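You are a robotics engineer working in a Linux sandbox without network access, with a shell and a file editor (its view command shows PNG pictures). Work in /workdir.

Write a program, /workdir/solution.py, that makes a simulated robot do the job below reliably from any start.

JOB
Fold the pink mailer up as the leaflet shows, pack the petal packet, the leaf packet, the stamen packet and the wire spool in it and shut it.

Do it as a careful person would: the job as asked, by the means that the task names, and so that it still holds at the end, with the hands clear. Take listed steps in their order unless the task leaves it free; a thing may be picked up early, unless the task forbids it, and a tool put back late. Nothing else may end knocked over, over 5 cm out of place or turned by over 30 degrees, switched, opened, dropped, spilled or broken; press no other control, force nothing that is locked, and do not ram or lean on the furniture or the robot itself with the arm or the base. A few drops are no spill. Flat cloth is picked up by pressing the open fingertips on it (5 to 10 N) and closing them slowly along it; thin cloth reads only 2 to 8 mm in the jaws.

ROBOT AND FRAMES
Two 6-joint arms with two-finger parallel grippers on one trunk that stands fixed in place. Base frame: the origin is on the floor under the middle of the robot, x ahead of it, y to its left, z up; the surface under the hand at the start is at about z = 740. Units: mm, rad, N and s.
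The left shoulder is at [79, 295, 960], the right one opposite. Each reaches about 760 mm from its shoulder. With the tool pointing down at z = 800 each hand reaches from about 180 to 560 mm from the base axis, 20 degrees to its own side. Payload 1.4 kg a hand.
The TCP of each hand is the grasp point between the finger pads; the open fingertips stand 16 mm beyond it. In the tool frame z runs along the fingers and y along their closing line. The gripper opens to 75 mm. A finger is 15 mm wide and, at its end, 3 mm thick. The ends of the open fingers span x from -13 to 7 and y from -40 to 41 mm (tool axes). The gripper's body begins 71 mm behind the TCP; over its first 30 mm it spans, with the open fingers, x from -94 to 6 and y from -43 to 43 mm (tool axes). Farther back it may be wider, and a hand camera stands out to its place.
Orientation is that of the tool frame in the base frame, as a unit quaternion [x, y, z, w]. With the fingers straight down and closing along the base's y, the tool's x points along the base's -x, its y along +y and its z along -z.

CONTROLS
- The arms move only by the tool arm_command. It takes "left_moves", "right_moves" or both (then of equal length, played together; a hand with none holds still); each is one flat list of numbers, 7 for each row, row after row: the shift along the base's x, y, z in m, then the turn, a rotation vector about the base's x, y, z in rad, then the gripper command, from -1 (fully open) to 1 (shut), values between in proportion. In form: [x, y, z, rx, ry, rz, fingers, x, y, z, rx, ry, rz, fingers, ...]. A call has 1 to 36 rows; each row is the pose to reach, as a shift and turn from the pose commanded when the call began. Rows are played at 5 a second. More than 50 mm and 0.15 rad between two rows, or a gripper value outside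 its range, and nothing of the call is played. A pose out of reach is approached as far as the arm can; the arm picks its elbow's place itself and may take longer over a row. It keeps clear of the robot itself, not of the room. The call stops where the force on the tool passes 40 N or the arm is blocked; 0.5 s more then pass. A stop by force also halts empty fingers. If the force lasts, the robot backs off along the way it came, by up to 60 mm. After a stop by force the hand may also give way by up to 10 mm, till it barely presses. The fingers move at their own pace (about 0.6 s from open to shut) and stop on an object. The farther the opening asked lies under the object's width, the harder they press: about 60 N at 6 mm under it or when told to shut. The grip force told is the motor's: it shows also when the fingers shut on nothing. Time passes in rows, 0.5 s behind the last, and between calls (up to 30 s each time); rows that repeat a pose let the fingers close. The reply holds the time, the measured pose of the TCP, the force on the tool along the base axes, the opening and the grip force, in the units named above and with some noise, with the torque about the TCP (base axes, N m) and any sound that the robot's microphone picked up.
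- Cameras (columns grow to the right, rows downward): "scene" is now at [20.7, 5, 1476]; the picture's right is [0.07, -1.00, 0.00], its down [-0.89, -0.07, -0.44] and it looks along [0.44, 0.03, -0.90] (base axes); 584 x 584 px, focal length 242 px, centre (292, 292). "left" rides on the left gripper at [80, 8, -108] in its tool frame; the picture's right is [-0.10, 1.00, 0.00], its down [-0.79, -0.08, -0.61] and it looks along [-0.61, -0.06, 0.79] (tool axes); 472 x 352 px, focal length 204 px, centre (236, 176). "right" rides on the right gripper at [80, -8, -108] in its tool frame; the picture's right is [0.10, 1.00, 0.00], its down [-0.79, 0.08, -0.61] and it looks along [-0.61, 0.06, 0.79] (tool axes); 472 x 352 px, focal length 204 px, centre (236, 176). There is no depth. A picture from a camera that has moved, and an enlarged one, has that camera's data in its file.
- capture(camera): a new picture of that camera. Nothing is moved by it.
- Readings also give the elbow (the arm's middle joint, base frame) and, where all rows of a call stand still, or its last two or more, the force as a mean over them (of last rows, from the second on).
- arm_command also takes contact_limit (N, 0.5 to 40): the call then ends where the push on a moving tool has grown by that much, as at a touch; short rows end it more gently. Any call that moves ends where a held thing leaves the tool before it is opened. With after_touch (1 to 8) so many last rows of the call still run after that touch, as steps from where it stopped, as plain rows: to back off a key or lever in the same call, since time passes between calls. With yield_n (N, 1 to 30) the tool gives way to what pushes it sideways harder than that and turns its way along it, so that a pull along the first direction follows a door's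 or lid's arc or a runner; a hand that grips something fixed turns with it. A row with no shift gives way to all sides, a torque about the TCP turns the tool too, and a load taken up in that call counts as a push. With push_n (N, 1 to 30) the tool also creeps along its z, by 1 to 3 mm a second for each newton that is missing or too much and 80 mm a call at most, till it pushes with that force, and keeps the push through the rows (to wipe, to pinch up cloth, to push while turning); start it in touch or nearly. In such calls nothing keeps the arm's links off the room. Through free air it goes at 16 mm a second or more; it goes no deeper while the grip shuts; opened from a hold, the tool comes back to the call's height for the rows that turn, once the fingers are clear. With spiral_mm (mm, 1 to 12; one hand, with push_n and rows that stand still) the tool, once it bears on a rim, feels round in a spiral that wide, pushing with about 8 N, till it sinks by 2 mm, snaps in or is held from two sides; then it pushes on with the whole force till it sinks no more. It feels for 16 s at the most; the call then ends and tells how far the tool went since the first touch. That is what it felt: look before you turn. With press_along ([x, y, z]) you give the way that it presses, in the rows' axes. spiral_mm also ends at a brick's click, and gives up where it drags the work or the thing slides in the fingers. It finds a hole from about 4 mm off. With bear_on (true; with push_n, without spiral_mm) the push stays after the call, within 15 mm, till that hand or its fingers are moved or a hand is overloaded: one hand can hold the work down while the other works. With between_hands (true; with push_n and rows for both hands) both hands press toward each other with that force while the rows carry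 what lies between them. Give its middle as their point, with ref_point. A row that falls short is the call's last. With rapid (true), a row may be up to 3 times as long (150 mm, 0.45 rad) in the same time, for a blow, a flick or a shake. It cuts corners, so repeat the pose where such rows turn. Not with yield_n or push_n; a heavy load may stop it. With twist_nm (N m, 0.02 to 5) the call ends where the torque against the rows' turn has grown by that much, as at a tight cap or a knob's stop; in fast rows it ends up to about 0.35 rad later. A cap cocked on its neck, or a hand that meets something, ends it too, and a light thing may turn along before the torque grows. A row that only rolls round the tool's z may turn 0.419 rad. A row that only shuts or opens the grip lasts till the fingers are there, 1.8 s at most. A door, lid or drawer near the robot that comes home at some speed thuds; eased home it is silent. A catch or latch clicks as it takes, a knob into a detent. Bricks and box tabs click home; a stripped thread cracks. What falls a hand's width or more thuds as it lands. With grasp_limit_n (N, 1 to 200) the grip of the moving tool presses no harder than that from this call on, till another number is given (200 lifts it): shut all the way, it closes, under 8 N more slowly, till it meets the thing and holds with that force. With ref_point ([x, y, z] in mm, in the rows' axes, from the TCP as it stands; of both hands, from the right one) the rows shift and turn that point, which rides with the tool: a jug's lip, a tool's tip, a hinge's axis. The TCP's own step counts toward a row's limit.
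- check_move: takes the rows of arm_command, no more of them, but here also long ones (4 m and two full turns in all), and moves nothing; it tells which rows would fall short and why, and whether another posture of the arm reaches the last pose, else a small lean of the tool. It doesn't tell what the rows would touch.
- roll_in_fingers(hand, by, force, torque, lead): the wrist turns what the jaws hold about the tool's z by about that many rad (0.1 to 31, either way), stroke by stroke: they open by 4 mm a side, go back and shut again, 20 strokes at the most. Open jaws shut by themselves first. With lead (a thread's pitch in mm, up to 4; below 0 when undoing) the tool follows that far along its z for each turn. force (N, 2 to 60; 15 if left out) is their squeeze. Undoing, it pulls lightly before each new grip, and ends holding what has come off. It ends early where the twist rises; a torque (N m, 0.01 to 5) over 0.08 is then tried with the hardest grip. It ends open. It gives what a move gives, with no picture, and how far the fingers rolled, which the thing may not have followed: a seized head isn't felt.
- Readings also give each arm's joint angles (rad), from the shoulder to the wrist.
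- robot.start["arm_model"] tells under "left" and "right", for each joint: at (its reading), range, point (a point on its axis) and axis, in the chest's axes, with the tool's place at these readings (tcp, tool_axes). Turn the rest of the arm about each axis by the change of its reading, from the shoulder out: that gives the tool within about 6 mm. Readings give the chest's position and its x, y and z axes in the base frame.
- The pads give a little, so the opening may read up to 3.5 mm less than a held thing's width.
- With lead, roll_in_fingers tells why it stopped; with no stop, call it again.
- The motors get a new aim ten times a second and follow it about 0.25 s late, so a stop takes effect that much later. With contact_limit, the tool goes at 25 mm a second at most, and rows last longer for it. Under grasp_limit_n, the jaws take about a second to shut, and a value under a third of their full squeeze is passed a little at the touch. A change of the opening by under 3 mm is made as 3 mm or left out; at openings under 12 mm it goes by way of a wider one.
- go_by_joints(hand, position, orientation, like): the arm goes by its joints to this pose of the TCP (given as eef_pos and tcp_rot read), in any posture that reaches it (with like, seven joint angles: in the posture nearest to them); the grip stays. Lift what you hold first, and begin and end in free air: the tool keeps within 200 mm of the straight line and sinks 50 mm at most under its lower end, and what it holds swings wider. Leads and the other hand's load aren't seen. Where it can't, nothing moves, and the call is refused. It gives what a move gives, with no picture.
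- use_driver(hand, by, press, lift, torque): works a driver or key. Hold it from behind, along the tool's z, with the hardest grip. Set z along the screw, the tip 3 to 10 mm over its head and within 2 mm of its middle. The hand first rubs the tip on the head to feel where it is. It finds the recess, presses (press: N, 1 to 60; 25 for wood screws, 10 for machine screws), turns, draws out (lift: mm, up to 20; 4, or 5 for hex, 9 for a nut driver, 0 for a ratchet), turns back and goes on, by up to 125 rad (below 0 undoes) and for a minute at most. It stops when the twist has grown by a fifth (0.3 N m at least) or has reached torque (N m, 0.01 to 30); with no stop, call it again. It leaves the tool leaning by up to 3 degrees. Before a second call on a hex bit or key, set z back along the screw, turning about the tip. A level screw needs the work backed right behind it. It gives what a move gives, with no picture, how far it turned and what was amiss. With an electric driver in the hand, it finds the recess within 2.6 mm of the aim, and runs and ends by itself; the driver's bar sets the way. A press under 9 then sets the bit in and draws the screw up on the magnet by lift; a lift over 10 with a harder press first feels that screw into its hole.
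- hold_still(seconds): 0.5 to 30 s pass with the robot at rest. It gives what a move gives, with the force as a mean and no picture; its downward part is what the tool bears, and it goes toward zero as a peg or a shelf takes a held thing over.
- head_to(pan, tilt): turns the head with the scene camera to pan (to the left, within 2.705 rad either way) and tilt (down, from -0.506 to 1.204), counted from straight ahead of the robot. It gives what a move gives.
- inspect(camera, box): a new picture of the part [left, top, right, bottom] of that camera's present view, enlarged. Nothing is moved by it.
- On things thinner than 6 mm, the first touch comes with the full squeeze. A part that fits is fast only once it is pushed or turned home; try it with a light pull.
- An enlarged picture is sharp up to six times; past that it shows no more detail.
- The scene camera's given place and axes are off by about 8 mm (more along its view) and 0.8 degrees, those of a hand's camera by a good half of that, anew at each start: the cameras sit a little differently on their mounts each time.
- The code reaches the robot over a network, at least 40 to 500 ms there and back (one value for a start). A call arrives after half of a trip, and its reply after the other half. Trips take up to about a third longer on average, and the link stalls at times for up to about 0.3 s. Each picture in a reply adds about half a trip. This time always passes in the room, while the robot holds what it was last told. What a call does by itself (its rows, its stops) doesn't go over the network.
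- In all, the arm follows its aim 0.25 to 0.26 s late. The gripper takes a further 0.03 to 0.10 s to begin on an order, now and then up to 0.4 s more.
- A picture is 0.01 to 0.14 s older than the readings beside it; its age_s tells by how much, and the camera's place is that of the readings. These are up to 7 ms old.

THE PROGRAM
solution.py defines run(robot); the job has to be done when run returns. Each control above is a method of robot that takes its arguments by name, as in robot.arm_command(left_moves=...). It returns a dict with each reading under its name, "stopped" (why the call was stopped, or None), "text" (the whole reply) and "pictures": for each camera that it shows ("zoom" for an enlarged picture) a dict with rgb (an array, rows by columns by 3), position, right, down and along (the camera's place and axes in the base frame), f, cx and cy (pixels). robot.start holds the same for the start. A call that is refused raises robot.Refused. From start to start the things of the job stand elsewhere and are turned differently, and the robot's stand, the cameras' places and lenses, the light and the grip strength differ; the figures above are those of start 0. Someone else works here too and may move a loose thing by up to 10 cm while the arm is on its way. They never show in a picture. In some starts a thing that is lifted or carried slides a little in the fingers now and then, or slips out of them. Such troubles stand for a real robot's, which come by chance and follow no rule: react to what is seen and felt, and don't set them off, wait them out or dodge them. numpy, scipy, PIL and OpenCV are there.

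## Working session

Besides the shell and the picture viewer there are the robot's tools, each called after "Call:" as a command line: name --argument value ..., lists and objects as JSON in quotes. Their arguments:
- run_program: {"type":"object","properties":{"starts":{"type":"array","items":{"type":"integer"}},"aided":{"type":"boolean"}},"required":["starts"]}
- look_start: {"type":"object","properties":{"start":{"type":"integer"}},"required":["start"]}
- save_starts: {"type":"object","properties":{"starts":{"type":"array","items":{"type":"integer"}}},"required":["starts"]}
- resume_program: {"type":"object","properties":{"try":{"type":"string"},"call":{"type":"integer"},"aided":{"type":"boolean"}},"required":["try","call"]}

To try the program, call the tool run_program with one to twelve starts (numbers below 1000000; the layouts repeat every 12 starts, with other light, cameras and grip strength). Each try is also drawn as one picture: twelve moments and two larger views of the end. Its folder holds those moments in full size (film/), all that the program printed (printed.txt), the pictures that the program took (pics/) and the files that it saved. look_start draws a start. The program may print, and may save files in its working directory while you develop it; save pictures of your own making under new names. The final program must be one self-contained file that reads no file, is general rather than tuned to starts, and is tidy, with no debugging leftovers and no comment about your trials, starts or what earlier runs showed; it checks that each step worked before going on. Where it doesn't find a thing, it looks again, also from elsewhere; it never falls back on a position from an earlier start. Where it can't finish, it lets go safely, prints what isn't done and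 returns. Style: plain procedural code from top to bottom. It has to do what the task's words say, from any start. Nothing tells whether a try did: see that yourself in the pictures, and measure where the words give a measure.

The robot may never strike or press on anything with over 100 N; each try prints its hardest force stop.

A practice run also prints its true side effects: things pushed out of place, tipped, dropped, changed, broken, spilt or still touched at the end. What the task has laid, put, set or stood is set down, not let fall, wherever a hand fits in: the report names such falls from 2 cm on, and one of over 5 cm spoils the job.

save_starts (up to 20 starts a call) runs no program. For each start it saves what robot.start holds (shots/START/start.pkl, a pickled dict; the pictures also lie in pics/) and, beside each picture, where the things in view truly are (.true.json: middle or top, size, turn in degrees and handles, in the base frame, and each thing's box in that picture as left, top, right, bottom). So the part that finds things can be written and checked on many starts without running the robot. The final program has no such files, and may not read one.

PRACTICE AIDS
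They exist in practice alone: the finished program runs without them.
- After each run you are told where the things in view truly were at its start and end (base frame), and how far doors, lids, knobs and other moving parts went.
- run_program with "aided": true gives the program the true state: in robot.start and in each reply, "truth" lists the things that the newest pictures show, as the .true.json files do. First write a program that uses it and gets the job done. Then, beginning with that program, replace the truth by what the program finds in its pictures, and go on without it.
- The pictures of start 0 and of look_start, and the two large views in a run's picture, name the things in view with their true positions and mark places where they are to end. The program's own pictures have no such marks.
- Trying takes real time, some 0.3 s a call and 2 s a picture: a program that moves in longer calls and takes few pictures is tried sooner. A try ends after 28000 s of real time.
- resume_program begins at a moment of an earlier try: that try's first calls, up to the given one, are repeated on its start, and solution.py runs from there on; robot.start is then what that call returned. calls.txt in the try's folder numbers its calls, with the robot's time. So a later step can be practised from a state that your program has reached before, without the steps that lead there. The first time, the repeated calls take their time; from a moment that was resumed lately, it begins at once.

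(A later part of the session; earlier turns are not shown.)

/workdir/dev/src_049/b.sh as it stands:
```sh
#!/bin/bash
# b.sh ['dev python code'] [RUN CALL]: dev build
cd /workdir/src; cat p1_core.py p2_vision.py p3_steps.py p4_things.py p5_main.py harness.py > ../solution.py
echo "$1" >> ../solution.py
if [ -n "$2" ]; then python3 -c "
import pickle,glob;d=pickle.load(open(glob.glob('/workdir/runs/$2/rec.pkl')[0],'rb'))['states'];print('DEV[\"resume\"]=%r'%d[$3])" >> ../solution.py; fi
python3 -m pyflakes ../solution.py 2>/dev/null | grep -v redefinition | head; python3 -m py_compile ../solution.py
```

```bash
cd /workdir; cat src/p1_core.py
```

```text
"""Folds the pink mailer as its leaflet shows, packs the three packets and the spool in it and shuts it.

Lengths are in mm, forces in N and angles in degrees, but for the joints' angles, which are in rad.
A hand's pose is the point p between its fingertips and its tool axes R.
The mailer's frame lies on the table under the middle of its floor: X to the right, Y toward the lid, Z up.
"""
from collections import Counter

import cv2
import numpy as np
from scipy.ndimage import map_coordinates
from scipy.optimize import least_squares
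from scipy.spatial.transform import Rotation

TABLE = 740.0
UP = np.array([0, 0, 1.0])
NONE = np.zeros(3)
LEFT, RIGHT = HANDS = ('left', 'right')
SIDE = {LEFT: 1, RIGHT: -1}
OTHER = {LEFT: RIGHT, RIGHT: LEFT}

world = {}   # the robot, its last reply and what is known of the cameras and the table
arms = {}    # for each hand: its arm's models and what it was last told
mailer = {}  # its place x, y, the bearing of its lid, and the angle of each panel's crease


class Setback(Exception):
    """A step did not go as planned."""


# ---------------------------------------------------------------- geometry

def vec(*values):
    return np.array(values, float)


def norm(v):
    return np.linalg.norm(v, axis=-1)


def wrap(angle, period=360):
    return (angle + period / 2) % period - period / 2


def level(angle):
    """The level unit vector at this angle from x."""
    return vec(np.cos(np.radians(angle)), np.sin(np.radians(angle)), 0)


def turn(axis, angle):
    """The rotation by this angle about a unit axis."""
    K = np.array([[0, -axis[2], axis[1]], [axis[2], 0, -axis[0]], [-axis[1], axis[0], 0]])
    return np.eye(3) + np.sin(np.radians(angle)) * K + (1 - np.cos(np.radians(angle))) * K @ K


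def to_rotvec(R):
    return Rotation.from_matrix(R).as_rotvec()


def from_rotvec(v):
    return Rotation.from_rotvec(v).as_matrix()


def tool(roll=0, toward=0, lean=0):
    """Tool axes of a hand that points down, is rolled about the vertical and then leans toward a bearing."""
    return turn(level(toward + 90), lean) @ turn(UP, roll) @ np.diag([-1., 1, -1])


# ---------------------------------------------------------------- the mailer's shape

def mirror(outline):
    return [(-X, Y) for X, Y in outline[::-1]]


def cut_blank():
    """For each panel: the panel it hangs on, a point of their crease, the way out across it, and its outline."""
    panels = {}
    for name, parent, Y, way, half in (
            ('floor', None, 0, 0, [(98.3, -56.5), (98.3, 56.5)]),
            ('front', 'floor', -56.5, -1, [(0.1, -107.5), (7.4, -110.6), (10.5, -118), (94.8, -118), (94.8, -56.5)]),
            ('back', 'floor', 56.5, 1, [(94.8, 56.5), (94.8, 117.5), (86.8, 119.5)]),
            ('lid', 'back', 119.5, 1, [(86.8, 119.5), (86.8, 229.6)]),
            ('tuck', 'lid', 229.6, 1, [(81.8, 229.6), (81.8, 266.5), (79.2, 276), (72.2, 283.6), (62, 286.6)])):
        panels[name] = parent, vec(0, Y, 0), vec(0, way, 0), half + mirror(half)
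    for h in HANDS:
        for name, parent, outline in (
                (' outer', 'floor', [(98.3, -57.8), (161.2, -57.8), (161.2, 57.8), (98.3, 57.8)]),
                (' top', h + ' outer', [(161.2, -53.8), (168, -53.8), (168, 53.8), (161.2, 53.8)]),
                (' inner', h + ' top', [(168, -53.8), (227.6, -50.4), (227.6, 50.4), (168, 53.8)]),
                (' front ear', 'front', [(94.8, -116.5), (122, -114.6), (146, -100.8), (146, -63), (142.5, -59.5),
                                         (94.8, -59.5)]),
                (' back ear', 'back', [(94.8, 59.5), (142.5, 59.5), (146, 63), (146, 101.3), (122, 115.6),
                                       (94.8, 117.5)]),
                (' wing', 'lid', [(86.8, 122), (99, 124.6), (114.2, 134.7), (126.8, 149), (140.2, 168.5),
                                  (140.2, 203.7), (86.8, 222.6)])):
            out = vec(-SIDE[h], 0, 0)
            panels[h + name] = parent, out * outline[0][0], out, mirror(outline) if h == LEFT else outline
    return panels


PANELS = cut_blank()


def panel_poses(shape):
    """For each panel the rotation and shift that take a point of the flat blank into the base frame."""
    poses = {'floor': (turn(UP, shape['bearing'] - 90), vec(shape['x'], shape['y'], TABLE + 1.5))}
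    for name, (parent, crease, out, _) in PANELS.items():
        if parent:
            R, t = poses[parent]
            folded = R @ turn((out[1], -out[0], 0), shape[name])
            poses[name] = folded, t + (R - folded) @ crease
    return poses


def on_panel(name, X, Y, angles=()):
    """A point of a panel and the normal of its inner face, with some creases at other angles than they are now."""
    R, t = panel_poses({**mailer, **dict(angles)})[name]
    return t + R @ vec(X, Y, 0), R[:, 2]


def along(X, Y, Z=0):
    """A vector of the mailer's frame in the base frame."""
    return turn(UP, mailer['bearing'] - 90) @ vec(X, Y, Z)


def at(X, Y, Z=0):
    """A point of the mailer's frame in the base frame."""
    return vec(mailer['x'], mailer['y'], TABLE) + along(X, Y, Z)


def local(p):
    """A point of the base frame in the mailer's frame."""
    return (p - at(0, 0)) @ turn(UP, mailer['bearing'] - 90)


def aim(roll=0, toward=0, lean=0, h=LEFT):
    """tool() counted from the lid's bearing; mirrored if h is the right hand."""
    return tool(mailer['bearing'] + SIDE[h] * roll, mailer['bearing'] + SIDE[h] * toward, lean)


# ---------------------------------------------------------------- the arms

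TIP = vec(0, 0, 16)                                    # the point between the fingertips, from the TCP
JOINTS = [0, 1, 3, 4, 5, 6]
STIFFNESS = vec(80, 80, 80, 10, 10, 10)                # of the motors, N m / rad
FLEX = 0.125 / STIFFNESS                               # of the links behind them, rad / N m
STICTION = vec(5.5, 20, 14.5, 12, 12, 11.5) / 1000     # how far a joint stays behind its aim
BIAS = vec(0, -2, -2, 0, 0, 0) / 1000
BACKLASH = 0.0017
WEIGHTS = vec(1.4, 1.0, 0.45, 0.4, 0.75) * 9.81
HULL = np.array([(x, y, z) for x, half, z in ((10, 56, -78), (-94, 56, -78), (98, 21, -108), (98, 21, -142))
                 for y in (-half, half)], float)       # corners of the gripper's body and of its camera


def arm_model(given):
    limits = np.array(given['range'])[JOINTS] + [0.06, -0.06]
    limits[2, 0] = 0.3
    axes = np.array(given['axis'])[JOINTS]
    return dict(zero=np.array(given['at'])[JOINTS], limits=limits, axes=axes / norm(axes)[:, None],
                points=np.array(given['point'])[JOINTS] + 960 * UP, tcp=np.array(given['tcp']) + 960 * UP,
                R=Rotation.from_matrix(np.array(given['tool_axes']).T).as_matrix())


def corrected(model, errors):
    """The model of the arm as it is. errors: six joint offsets, the camera's mount (6) and the arm's foot (6)."""
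    R, foot = from_rotvec(errors[15:]), model['points'][0]
    return dict(model, zero=model['zero'] - errors[:6], axes=model['axes'] @ R.T, R=R @ model['R'],
                points=(model['points'] - foot) @ R.T + foot + errors[12:15],
                tcp=R @ (model['tcp'] - foot) + foot + errors[12:15])


def chain(model, q):
    """The hand's pose at these joint angles, and each joint's axis and a point on it."""
    R, t, axes, points = np.eye(3), NONE, [], []
    for axis, point, angle in zip(model['axes'], model['points'], np.degrees(q - model['zero'])):
        axes.append(R @ axis)
        points.append(R @ point + t)
        R = R @ turn(axis, angle)
        t = points[-1] - R @ point
    return R @ (model['tcp'] + model['R'] @ TIP) + t, R @ model['R'], np.array(axes), np.array(points)


def pose(model, q):
    return chain(model, q)[:2]


def torques(model, q, force, point):
    """Joint torques of a force at a point of the hand, and those of the arm's own weight."""
    p, R, axes, points = chain(model, q)
    pushing = np.cross(axes, p + R @ point - points) @ force
    centres = np.vstack([(points[1:-1] + points[2:]) / 2, points[5] + 45 * R[:, 2]])
    levers = np.array([WEIGHTS[max(j - 1, 0):] @ (centres[max(j - 1, 0):] - points[j]) for j in range(6)])
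    return pushing / 1000, np.cross(levers, axes)[:, 2] / 1000


def joints_for(model, p, R, q):
    """Joint angles near q for a pose, and by how many mm and degrees they miss it. The lean gives way first."""
    low, high = model['limits'].T
    for _ in range(60):
        now, axes_now, axes, points = chain(model, q)
        miss = np.r_[p - now, 40 * to_rotvec(R @ axes_now.T)]
        J, free = np.vstack([np.cross(axes, now - points).T, 40 * axes.T]), np.ones(6, bool)
        for _ in range(3):
            step = np.linalg.solve((J * free).T @ (J * free) + (2 + miss @ miss / 20) * np.eye(6), (J * free).T @ miss)
            stuck = ((q <= low) & (step < 0)) | ((q >= high) & (step > 0))
            if not stuck.any():
                break
            free &= ~stuck
        if abs(step).max() < 2e-5:
            break
        q = np.clip(q + step * min(1, 0.2 / abs(step).max()), low, high)
    return q, norm(miss[:3]), np.degrees(norm(miss[3:]) / 40)


def posture(h, p, R):
    """joints_for() in the arm's usual posture, from wherever the arm is now."""
    model, tries = arms[h]['true'], []
    for roll in (0, -1.5, 1.5):
        tries.append(joints_for(model, p, R, vec(model['zero'][0], 0.3, 1.6, 1.0, 1.57, roll)))
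        if sum(tries[-1][1:]) < 0.2:
            break
    return min(tries, key=lambda found: sum(found[1:]))


def within_reach(h, p, R, floor=25):
    """Whether the hand can take this pose at ease, its body clear of the table and of the robot's own plate."""
    if (p + HULL @ R.T)[:, 2].min() < TABLE + floor:
        return False
    q, off, askew = posture(h, p, R)
    p, R = pose(arms[h]['read'], q)
    from_plate = norm(np.maximum(abs(p + HULL @ R.T) - (160, 450, 850), 0)).min()
    return off + askew < 0.5 and from_plate > 26 and abs(q[:, None] - arms[h]['true']['limits']).min() > 0.08


def motor_angles(h):
    return np.array(world['reply'][h + '_joint angles'])[JOINTS]


def link_angles(h):
    """The links' angles: those read at the motors, with flex and backlash."""
    arm, q = arms[h], motor_angles(h)
    pushing, weight = torques(arm['read'], q, arm['F'], arm['at'])
    return q + FLEX * (weight - pushing) - BACKLASH * arm['way']


def where(h):
    return pose(arms[h]['true'], link_angles(h))


def opening(h):
    return world['reply'][h + '_opening']


def take_stock(h):
    """Count the arm's next moves from where it is."""
    arm, R = arms[h], Rotation.from_quat(world['reply'][h + '_tcp_rot']).as_matrix()
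    arm.update(told=(world['reply'][h + '_eef_pos'] + R @ TIP, R), motors=motor_angles(h), way=np.zeros(6), F=NONE,
               at=NONE, g=opening(h))
    arm.update(q=link_angles(h), p=where(h)[0], R=where(h)[1])


def lay_rows(h, way_points, speed):
    """Rows along way points. A way point may give: a place p, a shift `by` from it, tool axes R, the opening g,
    a force F that the hand is to exert at its point `at`, a speed v (mm a row) or a number of rows n, and `swing`
    to turn the hand as its joints have it. What it leaves out stays as it was."""
    model, last, rows = arms[h]['true'], arms[h], []
    for point in way_points:
        goal = {key: point.get(key, last[key]) for key in ('p', 'R', 'g', 'F', 'at')}
        goal['p'] = goal['p'] + point.get('by', NONE)
        q, pace = last['q'], point.get('v', speed)
        twist = to_rotvec(goal['R'] @ last['R'].T)
        swing = (posture(h, goal['p'], goal['R']) if point.get('swing') else joints_for(model, goal['p'], goal['R'], q))[0] - q
        length, angle = norm(goal['p'] - last['p']), max(norm(twist), abs(swing).max())
        n = point.get('n') or int(np.ceil(max(1, length / pace, angle / min(0.13, pace * 0.008))))
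        parts = list(np.arange(1, n + 1) / n)
        if point is way_points[-1] and 'n' not in point and length + 200 * angle > 8 * n:
            parts[-1:] = 1 - vec(0.4, 0.12, 0) / n
        for t in parts:
            p, R = last['p'] + (goal['p'] - last['p']) * t, from_rotvec(twist * t) @ last['R']
            if point.get('swing') and t < 1:
                q = last['q'] + swing * t
                R = pose(model, q)[1]
            q, off, _ = joints_for(model, p, R, q)
            if off > 25:
                raise Setback(f'the {h} hand does not reach')
            rows.append(dict(goal, q=q, p=p, R=R, F=last['F'] + (goal['F'] - last['F']) * t))
        last = rows[-1]
    return rows


def allow_for_softness(h, rows):
    """Give each row the motor angles that bring the soft, sticking arm to its pose with its force."""
    model, last = arms[h]['read'], arms[h]
    for row in rows:
        row['way'] = np.clip(last['way'] + (row['q'] - last['q']) / 0.0015, -1, 1)
        pushing, weight = torques(model, row['q'], row['F'], row['at'])
        motors = row['q'] + pushing / STIFFNESS + FLEX * (pushing - weight) + row['way'] * (STICTION + BACKLASH) + BIAS
        row['motors'] = np.clip(motors, model['limits'][:, 0] - 0.05, model['limits'][:, 1] + 0.05)
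        row['told'] = pose(model, row['motors'])
        last = row


def change(old, new):
    """Shift (m) and turn of the TCP between two poses."""
    return np.r_[(new[0] - old[0] - (new[1] - old[1]) @ TIP) / 1000, to_rotvec(new[1] @ old[1].T)]


def move(ways, speed=30, **options):
    """Take the hands, together, along their way points; ways holds one or a list of them for each hand that moves."""
    rows = {h: lay_rows(h, way if isinstance(way, list) else [way], speed) for h, way in ways.items()}
    count = max(map(len, rows.values()))
    for h in rows:
        rows[h] += [dict(rows[h][-1]) for _ in range(count - len(rows[h]))]
        allow_for_softness(h, rows[h])
    steps, last = [], arms
    for i in range(count):
        step = {h: rows[h][i] for h in rows}
        changes = np.array([change(last[h]['told'], step[h]['told']) for h in rows])
        parts = int(np.ceil(max(norm(changes[:, :3]).max() / 0.044, norm(changes[:, 3:]).max() / 0.135)))
        for j in range(1, parts):
            between = {h: last[h]['motors'] + (step[h]['motors'] - last[h]['motors']) * j / parts for h in rows}
            steps.append({h: dict(step[h], motors=q, told=pose(arms[h]['read'], q)) for h, q in between.items()})
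        steps.append(step)
        last = step
    for i in range(0, len(steps), 36):
        play(steps[i:i + 36], options)


def play(steps, options):
    moves = {h + '_moves': [float(x) for step in steps
                            for x in (*change(arms[h]['told'], step[h]['told']), 1 - 2 * min(step[h]['g'], 75) / 75)]
             for h in steps[0]}
    reply = world['reply'] = world['robot'].arm_command(**moves, **options)
    world['clicks'][world['listening']] += (reply.get('heard') or '').count('click')
    for h, row in steps[-1].items():
        arms[h].update(row)
    if reply['stopped'] or 'short' in reply['text'] or 'reach' in reply['text']:
        for h in steps[0]:
            take_stock(h)
        raise Setback(reply['stopped'] or 'a move fell short')


def aim_anew(h):
    """After a stop the arm's aim is only roughly known: give it one."""
    reply = world['reply']
    place = dict(position=list(reply[h + '_eef_pos']), orientation=list(reply[h + '_tcp_rot']))
    take_stock(h)
    world['reply'] = world['robot'].go_by_joints(hand=h, like=list(reply[h + '_joint angles']), **place)


def wait(seconds):
    world['reply'] = world['robot'].hold_still(seconds=seconds)


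def stand_by(*hands, x=330, y=380):
    """Bring hands to where they do not hide the mailer."""
    move({h: dict(p=vec(x, SIDE[h] * y, 930), R=tool(), F=NONE, swing=True) for h in hands or HANDS}, speed=42)


def clear_view():
    """Bring the hands to where they hide nothing on the table."""
    stand_by(x=210, y=470)
```

```bash
cd /workdir; cat src/b.sh; cat src/harness.py; for s in 24 26 27 28 29 30 31 32 33 34 35; do echo "== $s"; sed -n '/STEP fold_wings/,$p' runs/062_start$s/log.txt | grep -E 'LOOK' | head -1 | cut -c1-250; done
```

```text
#!/bin/bash
# b.sh ['dev python code'] [RUN LOOK]...: dev build
cd /workdir/src; cat p1_core.py p2_vision.py p3_steps.py p4_things.py p5_main.py harness.py > ../solution.py
echo "$1" >> ../solution.py; shift
if [ -n "$1" ]; then python3 - "$@" >> ../solution.py <<'EOP'
import pickle,sys,re
a=sys.argv[1:]; out={}
for run,n in zip(a[::2],a[1::2]):
    t=int(re.search(r'LOOK #%s t=(\d+)'%n,open('/workdir/runs/%s/log.txt'%run).read()).group(1)); assert all(abs(t-u)>4 for u in out)
    out[t]=pickle.load(open('/workdir/runs/%s/rec.pkl'%run,'rb'))['states'][int(n)]
print('DEV["resume"]=%r'%out)
EOP
fi
python3 -m pyflakes ../solution.py 2>/dev/null | grep -v redefinition | head; python3 -m py_compile ../solution.py
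# ======== dev harness
import pickle,sys,time,base64,zlib,traceback
np.set_printoptions(precision=1,suppress=True,linewidth=220)
LOG=open('log.txt','w'); DEV=dict(truth={},shown={},rec=[],calls=0,states={},stop=None,zoom=(),resume=None,hook=None)
def log(*a): print(*a,file=LOG,flush=True)
SHORT={'front wall':'front','back wall':'back','lid':'lid','tuck flap':'tuck'}
for _s in HANDS: SHORT.update({_s+' outer wall':_s+' outer',_s+' wall top':_s+' top',_s+' inner wall':_s+' inner',_s+' front ear':_s+' front ear',_s+' back ear':_s+' back ear',_s+' lid wing':_s+' wing'})
def ab(k): return k.replace('left ','L').replace('right ','R').replace('front ear','fe').replace('back ear','be').replace('outer','O').replace('inner','I').replace('top','S').replace('wing','W').replace('front','F').replace('back','K').replace('bearing','b')
def short(s): return ' '.join('%s=%.0f'%(ab(k),v) for k,v in s.items() if abs(v)>.6)
def iv(v): return '(%s)'%','.join('%.0f'%x for x in v)
def true_shape():
    d={SHORT[n[12:]]:t['now'] for n,t in DEV['truth'].items() if 'now' in t}; t=DEV['truth'].get('pink mailer')
    if t:
        d.update(x=t['centre'][0],y=t['centre'][1],bearing=wrap(t['yaw']+90),tilt=t['tilt'])
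        if 'gauge' in DEV: d['x'],d['y'],_=mine(vec(d['x'],d['y'],0)); d['bearing']=wrap(d['bearing']+DEV['gauge'][0])
    return d
def mine(p): a,t,m=DEV['gauge']; return turn(UP,a)@(np.array(p,float)-t)+m
def true_things():
    s=true_shape(); out=[]
    for n in SIZES:
        t=DEV['truth'].get(n)
        if t and 'gauge' in DEV:
            p=mine(t['centre']); l=(p-vec(s['x'],s['y'],TABLE))@turn(UP,s['bearing']-90)
            out.append('%s%s%s'%(n[:2],'in'+iv([*l,wrap(t['yaw']-s['bearing'],180)]) if norm(l[:2])<110 else iv([*p[:2],p[2]-TABLE,wrap(t['yaw'],180)]),' tilt%d'%t['tilt'] if t['tilt']>3 else ''))
    return out
def news():
    s=true_shape(); ch={k:v for k,v in s.items() if abs(v-DEV['shown'].get(k,0))>1.6}; DEV['shown'].update(ch)
    return ' '.join('%s=%.0f'%(ab(k),v) for k,v in ch.items())
class Spy:
    def __init__(s,r): s.r=r; s.start=r.start; s.Refused=r.Refused; s.note(r.start)
    def note(s,r):
        for t in r.get('truth',[]): DEV['truth'][t['name']]=t
    def __getattr__(s,n):
        def f(**k):
            r=getattr(s.r,n)(**k); s.note(r); DEV['calls']+=1
            if n in('inspect','capture'):
                p=list(r['pictures'].values())[0]; DEV['rec'].append(dict(call=DEV['calls'],by=sys._getframe(2).f_code.co_name,kind=k['camera'],pic={a:b for a,b in p.items() if a!='rgb'},truth=true_shape(),mailer=dict(mailer)))
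            else:
                extra=[l for l in r['text'].splitlines() if l.startswith(('heard','stopped')) or 'reach' in l or 'leant' in l or 'short' in l]
                if extra: log('  NOTE',DEV['calls'],extra)
            return r
        return f
def who():
    f=sys._getframe(2); names=[]
    while f and f.f_code.co_name not in('perform','run'):
        if f.f_code.co_name not in('move','play','<module>','_play','wait'): names.append('%s:%d'%(f.f_code.co_name,f.f_lineno-f.f_code.co_firstlineno))
        f=f.f_back
    return names
_play=play
def play(steps,options):
    names=who(); want={h:steps[-1][h]['p'] for h in steps[0]}; j3={h:min(s[h]['q'][2] for s in steps) for h in want}
    try: _play(steps,options)
    finally:
        if names and not any(n.startswith(('stand_by','calibrate','clear_view')) for n in names):
            log('  #%d %s'%(DEV['calls'],names[0]),*['%s%s e%s g%.1f f%.0f'%(h[0],iv(local(where(h)[0])),iv((where(h)[0]-want[h])@turn(UP,mailer['bearing']-90)),opening(h),norm(world['reply'][h+'_wrist_force']))+(' ff%.0f'%world['reply'][h+'_finger_force'] if 'pinch' in names[0] else '')+(' STRETCH%.1f'%j3[h] if j3[h]<.75 else '') for h in want],'|',news())
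    if any(n.split(':')[0] in DEV['zoom'] or n in DEV['zoom'] for n in names[:1]): scene_view([at(0,0,50)+190*level(b) for b in(0,90,180,270)])
_wait=wait
def wait(seconds): _wait(seconds); log('  #%d wait |'%DEV['calls'],news())
def state():
    w={k:v for k,v in world.items() if k not in('robot','reply','scene','first view')}; f=world['first view']
    w['first view']={k:(np.uint8(v) if k in('pink','pale','table') else v) for k,v in f.items() if k not in('red','blue','bright')}
    return base64.b85encode(zlib.compress(pickle.dumps(dict(world=w,mailer=dict(mailer),gauge=DEV.get('gauge'),arms={h:{k:arms[h].get(k) for k in('read','errors','colours')} for h in HANDS})))).decode()
_look=look
def look():
    _look(); t=true_shape()
    if 'gauge' not in DEV and 'x' in t:
        m=DEV['cal']; DEV['gauge']=(wrap(m['bearing']-t['bearing']),vec(t['x'],t['y'],0),vec(m['x'],m['y'],0)); t=true_shape()
    DEV['shown']=dict(t); DEV['states'][DEV['calls']]=state(); dump()
    log('LOOK #%d t=%.0f'%(DEV['calls'],world['reply']['time_s']),short(mailer),'u%.3f'%DEV.get('un',0),'| ERR',' '.join('%s%+.0f'%(ab(k),wrap(mailer[k]-v)) for k,v in t.items() if k in mailer and abs(wrap(mailer[k]-v))>(2 if k in('x','y','bearing') else 4)),*([x for x in true_things() if 'in(' in x or 'tilt' in x]),world['packed'] or '')
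_un=unexplained
def unexplained(view,shape): DEV['un']=_un(view,shape); return DEV['un']
_csc=calibrate_scene_camera
def calibrate_scene_camera(): _csc(); DEV['cal']=dict(mailer)
_ft=find_things
def find_things(): _ft(); log('  things',*['%s%s'%(n[:2],iv(p)) for n,p in world['things'].items()],'| true',*true_things())
_f1=find_thing
def find_thing(view,name,colours):
    p=_f1(view,name,colours)
    if 'q' in view: log('  hand sees',name[:2],p if p is None else iv(p),'| true',*[x for x in true_things() if x[:2]==name[:2]])
    return p
class Quit(BaseException): pass
_next=next_step
def next_step():
    step=_next()
    if step[0] is None: return step
    def f(*a): perform(step)
    f.__name__=step[0].__name__
    return (f,*step[1:])
def perform(step):
    if DEV['stop'] and DEV['stop'](step): raise Quit
    log('STEP',step[0].__name__,*[a if isinstance(a,str) else ','.join(map(ab,a)) if isinstance(a,list) else '%.0f'%a for a in step[1:]])
    try: step[0](*step[1:])
    except Setback as e: log('SETBACK',e); raise
def dump(): pickle.dump(dict(rec=DEV['rec'],states=DEV['states']),open('rec.pkl','wb'))
_begin=begin
def begin(robot):
    if DEV['resume']:
        robot.start=dict(robot.start,pictures=robot.r.capture(camera='scene')['pictures']); DEV['calls']+=1; log(sorted(robot.start))
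    _begin(robot)
    if DEV['resume']:
        key=min(DEV['resume'],key=lambda t:abs(t-robot.start['time_s'])); log('resume',key,robot.start['time_s']); d=pickle.loads(zlib.decompress(base64.b85decode(DEV['resume'][key]))); world.update(d['world']); mailer.update(d['mailer']); DEV['gauge']=d['gauge']; world['calibrated']=True
        for k in('pink','pale','table'): world['first view'][k]=np.float32(world['first view'][k])
        for h in HANDS:
            a=arms[h]; a.update(d['arms'][h]); a['true']=corrected(a['read'],a['errors']); take_stock(h); aim_anew(h)
        if DEV['hook']: DEV['hook']()
_run=run
def run(robot):
    try: _run(Spy(robot))
    except Quit: log('QUIT')
    except Exception: log('CRASH',traceback.format_exc()); raise
    finally: dump(); log('END t=%.0f'%world['reply']['time_s'],short(true_shape()),*true_things())
== 24
LOOK #454 t=1120 F=90 K=90 lid=47 tuck=62 LO=90 LS=81 LI=99 Lfe=90 Lbe=90 LW=89 RO=90 RS=81 RI=99 Rfe=90 Rbe=90 RW=88 x=534 y=-2 b=-1 u0.000 | ERR x-2 pein(-57,5,12,-7) lein(-5,-1,11,-1) stin(42,22,11,-0) wiin(44,-24,11,-60) ['petal packet', 'leaf pa
== 26
LOOK #455 t=1280 F=90 K=90 lid=45 tuck=58 LO=90 LS=81 LI=99 Lfe=90 Lbe=90 LW=88 RO=90 RS=81 RI=99 Rfe=90 Rbe=90 RW=89 x=538 b=4 u0.000 | ERR  pein(-58,8,12,-7) lein(-6,5,11,-2) stin(41,25,11,-0) wiin(45,-20,11,28) ['petal packet', 'leaf packet', 'sta
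== 27
LOOK #550 t=1298 F=90 K=90 lid=45 tuck=60 LO=90 LS=81 LI=99 Lfe=90 Lbe=90 LW=88 RO=90 RS=81 RI=99 Rfe=90 Rbe=90 RW=88 x=541 y=1 b=5 u0.000 | ERR  pein(-56,7,12,-7) lein(-2,8,11,-4) stin(41,23,11,1) wiin(45,-23,11,17) ['petal packet', 'leaf packet', '
== 28
LOOK #485 t=1167 F=90 K=90 lid=45 tuck=58 LO=90 LS=81 LI=99 Lfe=90 Lbe=90 LW=88 RO=90 RS=81 RI=99 Rfe=90 Rbe=90 RW=88 x=539 y=2 b=4 u0.000 | ERR  pein(-55,10,12,-5) lein(-3,6,11,-1) stin(40,24,11,1) wiin(44,-22,11,-25) ['petal packet', 'leaf packet',
== 29
LOOK #486 t=1117 F=90 K=90 lid=43 tuck=70 LO=90 LS=81 LI=99 Lfe=90 Lbe=90 LW=88 RO=90 RS=81 RI=99 Rfe=90 Rbe=90 RW=88 x=535 y=-4 b=-3 u0.000 | ERR  pein(-42,3,12,0) lein(8,5,11,-1) stin(48,18,11,0) wiin(47,-28,11,83) ['petal packet', 'leaf packet', '
== 30
LOOK #490 t=1197 F=90 K=90 lid=47 tuck=66 LO=90 LS=81 LI=99 Lfe=90 Lbe=90 LW=89 RO=90 RS=81 RI=99 Rfe=90 Rbe=90 RW=89 x=540 y=2 b=2 u0.000 | ERR  pein(-57,4,12,-7) lein(-4,5,11,-1) stin(45,25,11,1) wiin(44,-24,11,64) ['petal packet', 'leaf packet', '
== 31
LOOK #504 t=1399 F=90 K=90 lid=44 tuck=58 LO=90 LS=81 LI=99 Lfe=90 Lbe=90 LW=90 RO=90 RS=81 RI=99 Rfe=90 Rbe=90 RW=89 x=535 y=6 b=2 u0.000 | ERR  pein(-60,7,12,-7) lein(-4,4,11,-1) stin(41,25,11,0) wiin(41,-22,11,-82) ['petal packet', 'leaf packet', 
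== 32
LOOK #457 t=1223 F=90 K=90 lid=52 tuck=62 LO=90 LS=81 LI=99 Lfe=90 Lbe=90 LW=88 RO=90 RS=81 RI=99 Rfe=90 Rbe=90 RW=89 x=532 y=2 b=1 u0.000 | ERR x-2 pein(-58,10,12,-7) lein(-5,4,11,0) stin(39,26,11,0) wiin(43,-22,11,8) ['petal packet', 'leaf packet',
== 33
LOOK #556 t=1601 F=90 K=90 lid=44 tuck=62 LO=90 LS=81 LI=99 Lfe=90 Lbe=90 LW=88 RO=90 RS=81 RI=99 Rfe=90 Rbe=90 RW=90 x=534 y=2 u0.000 | ERR tuck-4 pein(-58,9,12,-7) lein(-5,9,11,-6) stin(40,21,11,-1) wiin(43,-29,11,78) ['petal packet', 'leaf packet'
== 34
LOOK #586 t=1399 F=90 K=90 lid=44 tuck=61 LO=90 LS=81 LI=99 Lfe=90 Lbe=90 LW=89 RO=90 RS=81 RI=99 Rfe=90 Rbe=90 RW=88 x=538 y=3 u0.000 | ERR  pein(-57,5,12,-9) lein(-9,3,11,-7) stin(39,21,11,0) wiin(41,-27,11,-22) ['petal packet', 'leaf packet', 'sta
== 35
LOOK #442 t=1045 F=90 K=90 lid=50 tuck=60 LO=90 LS=81 LI=99 Lfe=90 Lbe=90 LW=88 RO=90 RS=81 RI=99 Rfe=90 Rbe=90 RW=88 x=533 b=3 u0.000 | ERR y-2 pein(-57,13,12,-8) lein(-4,10,11,-2) stin(42,30,11,-1) wiin(44,-20,11,83) ['petal packet', 'leaf packet',
```

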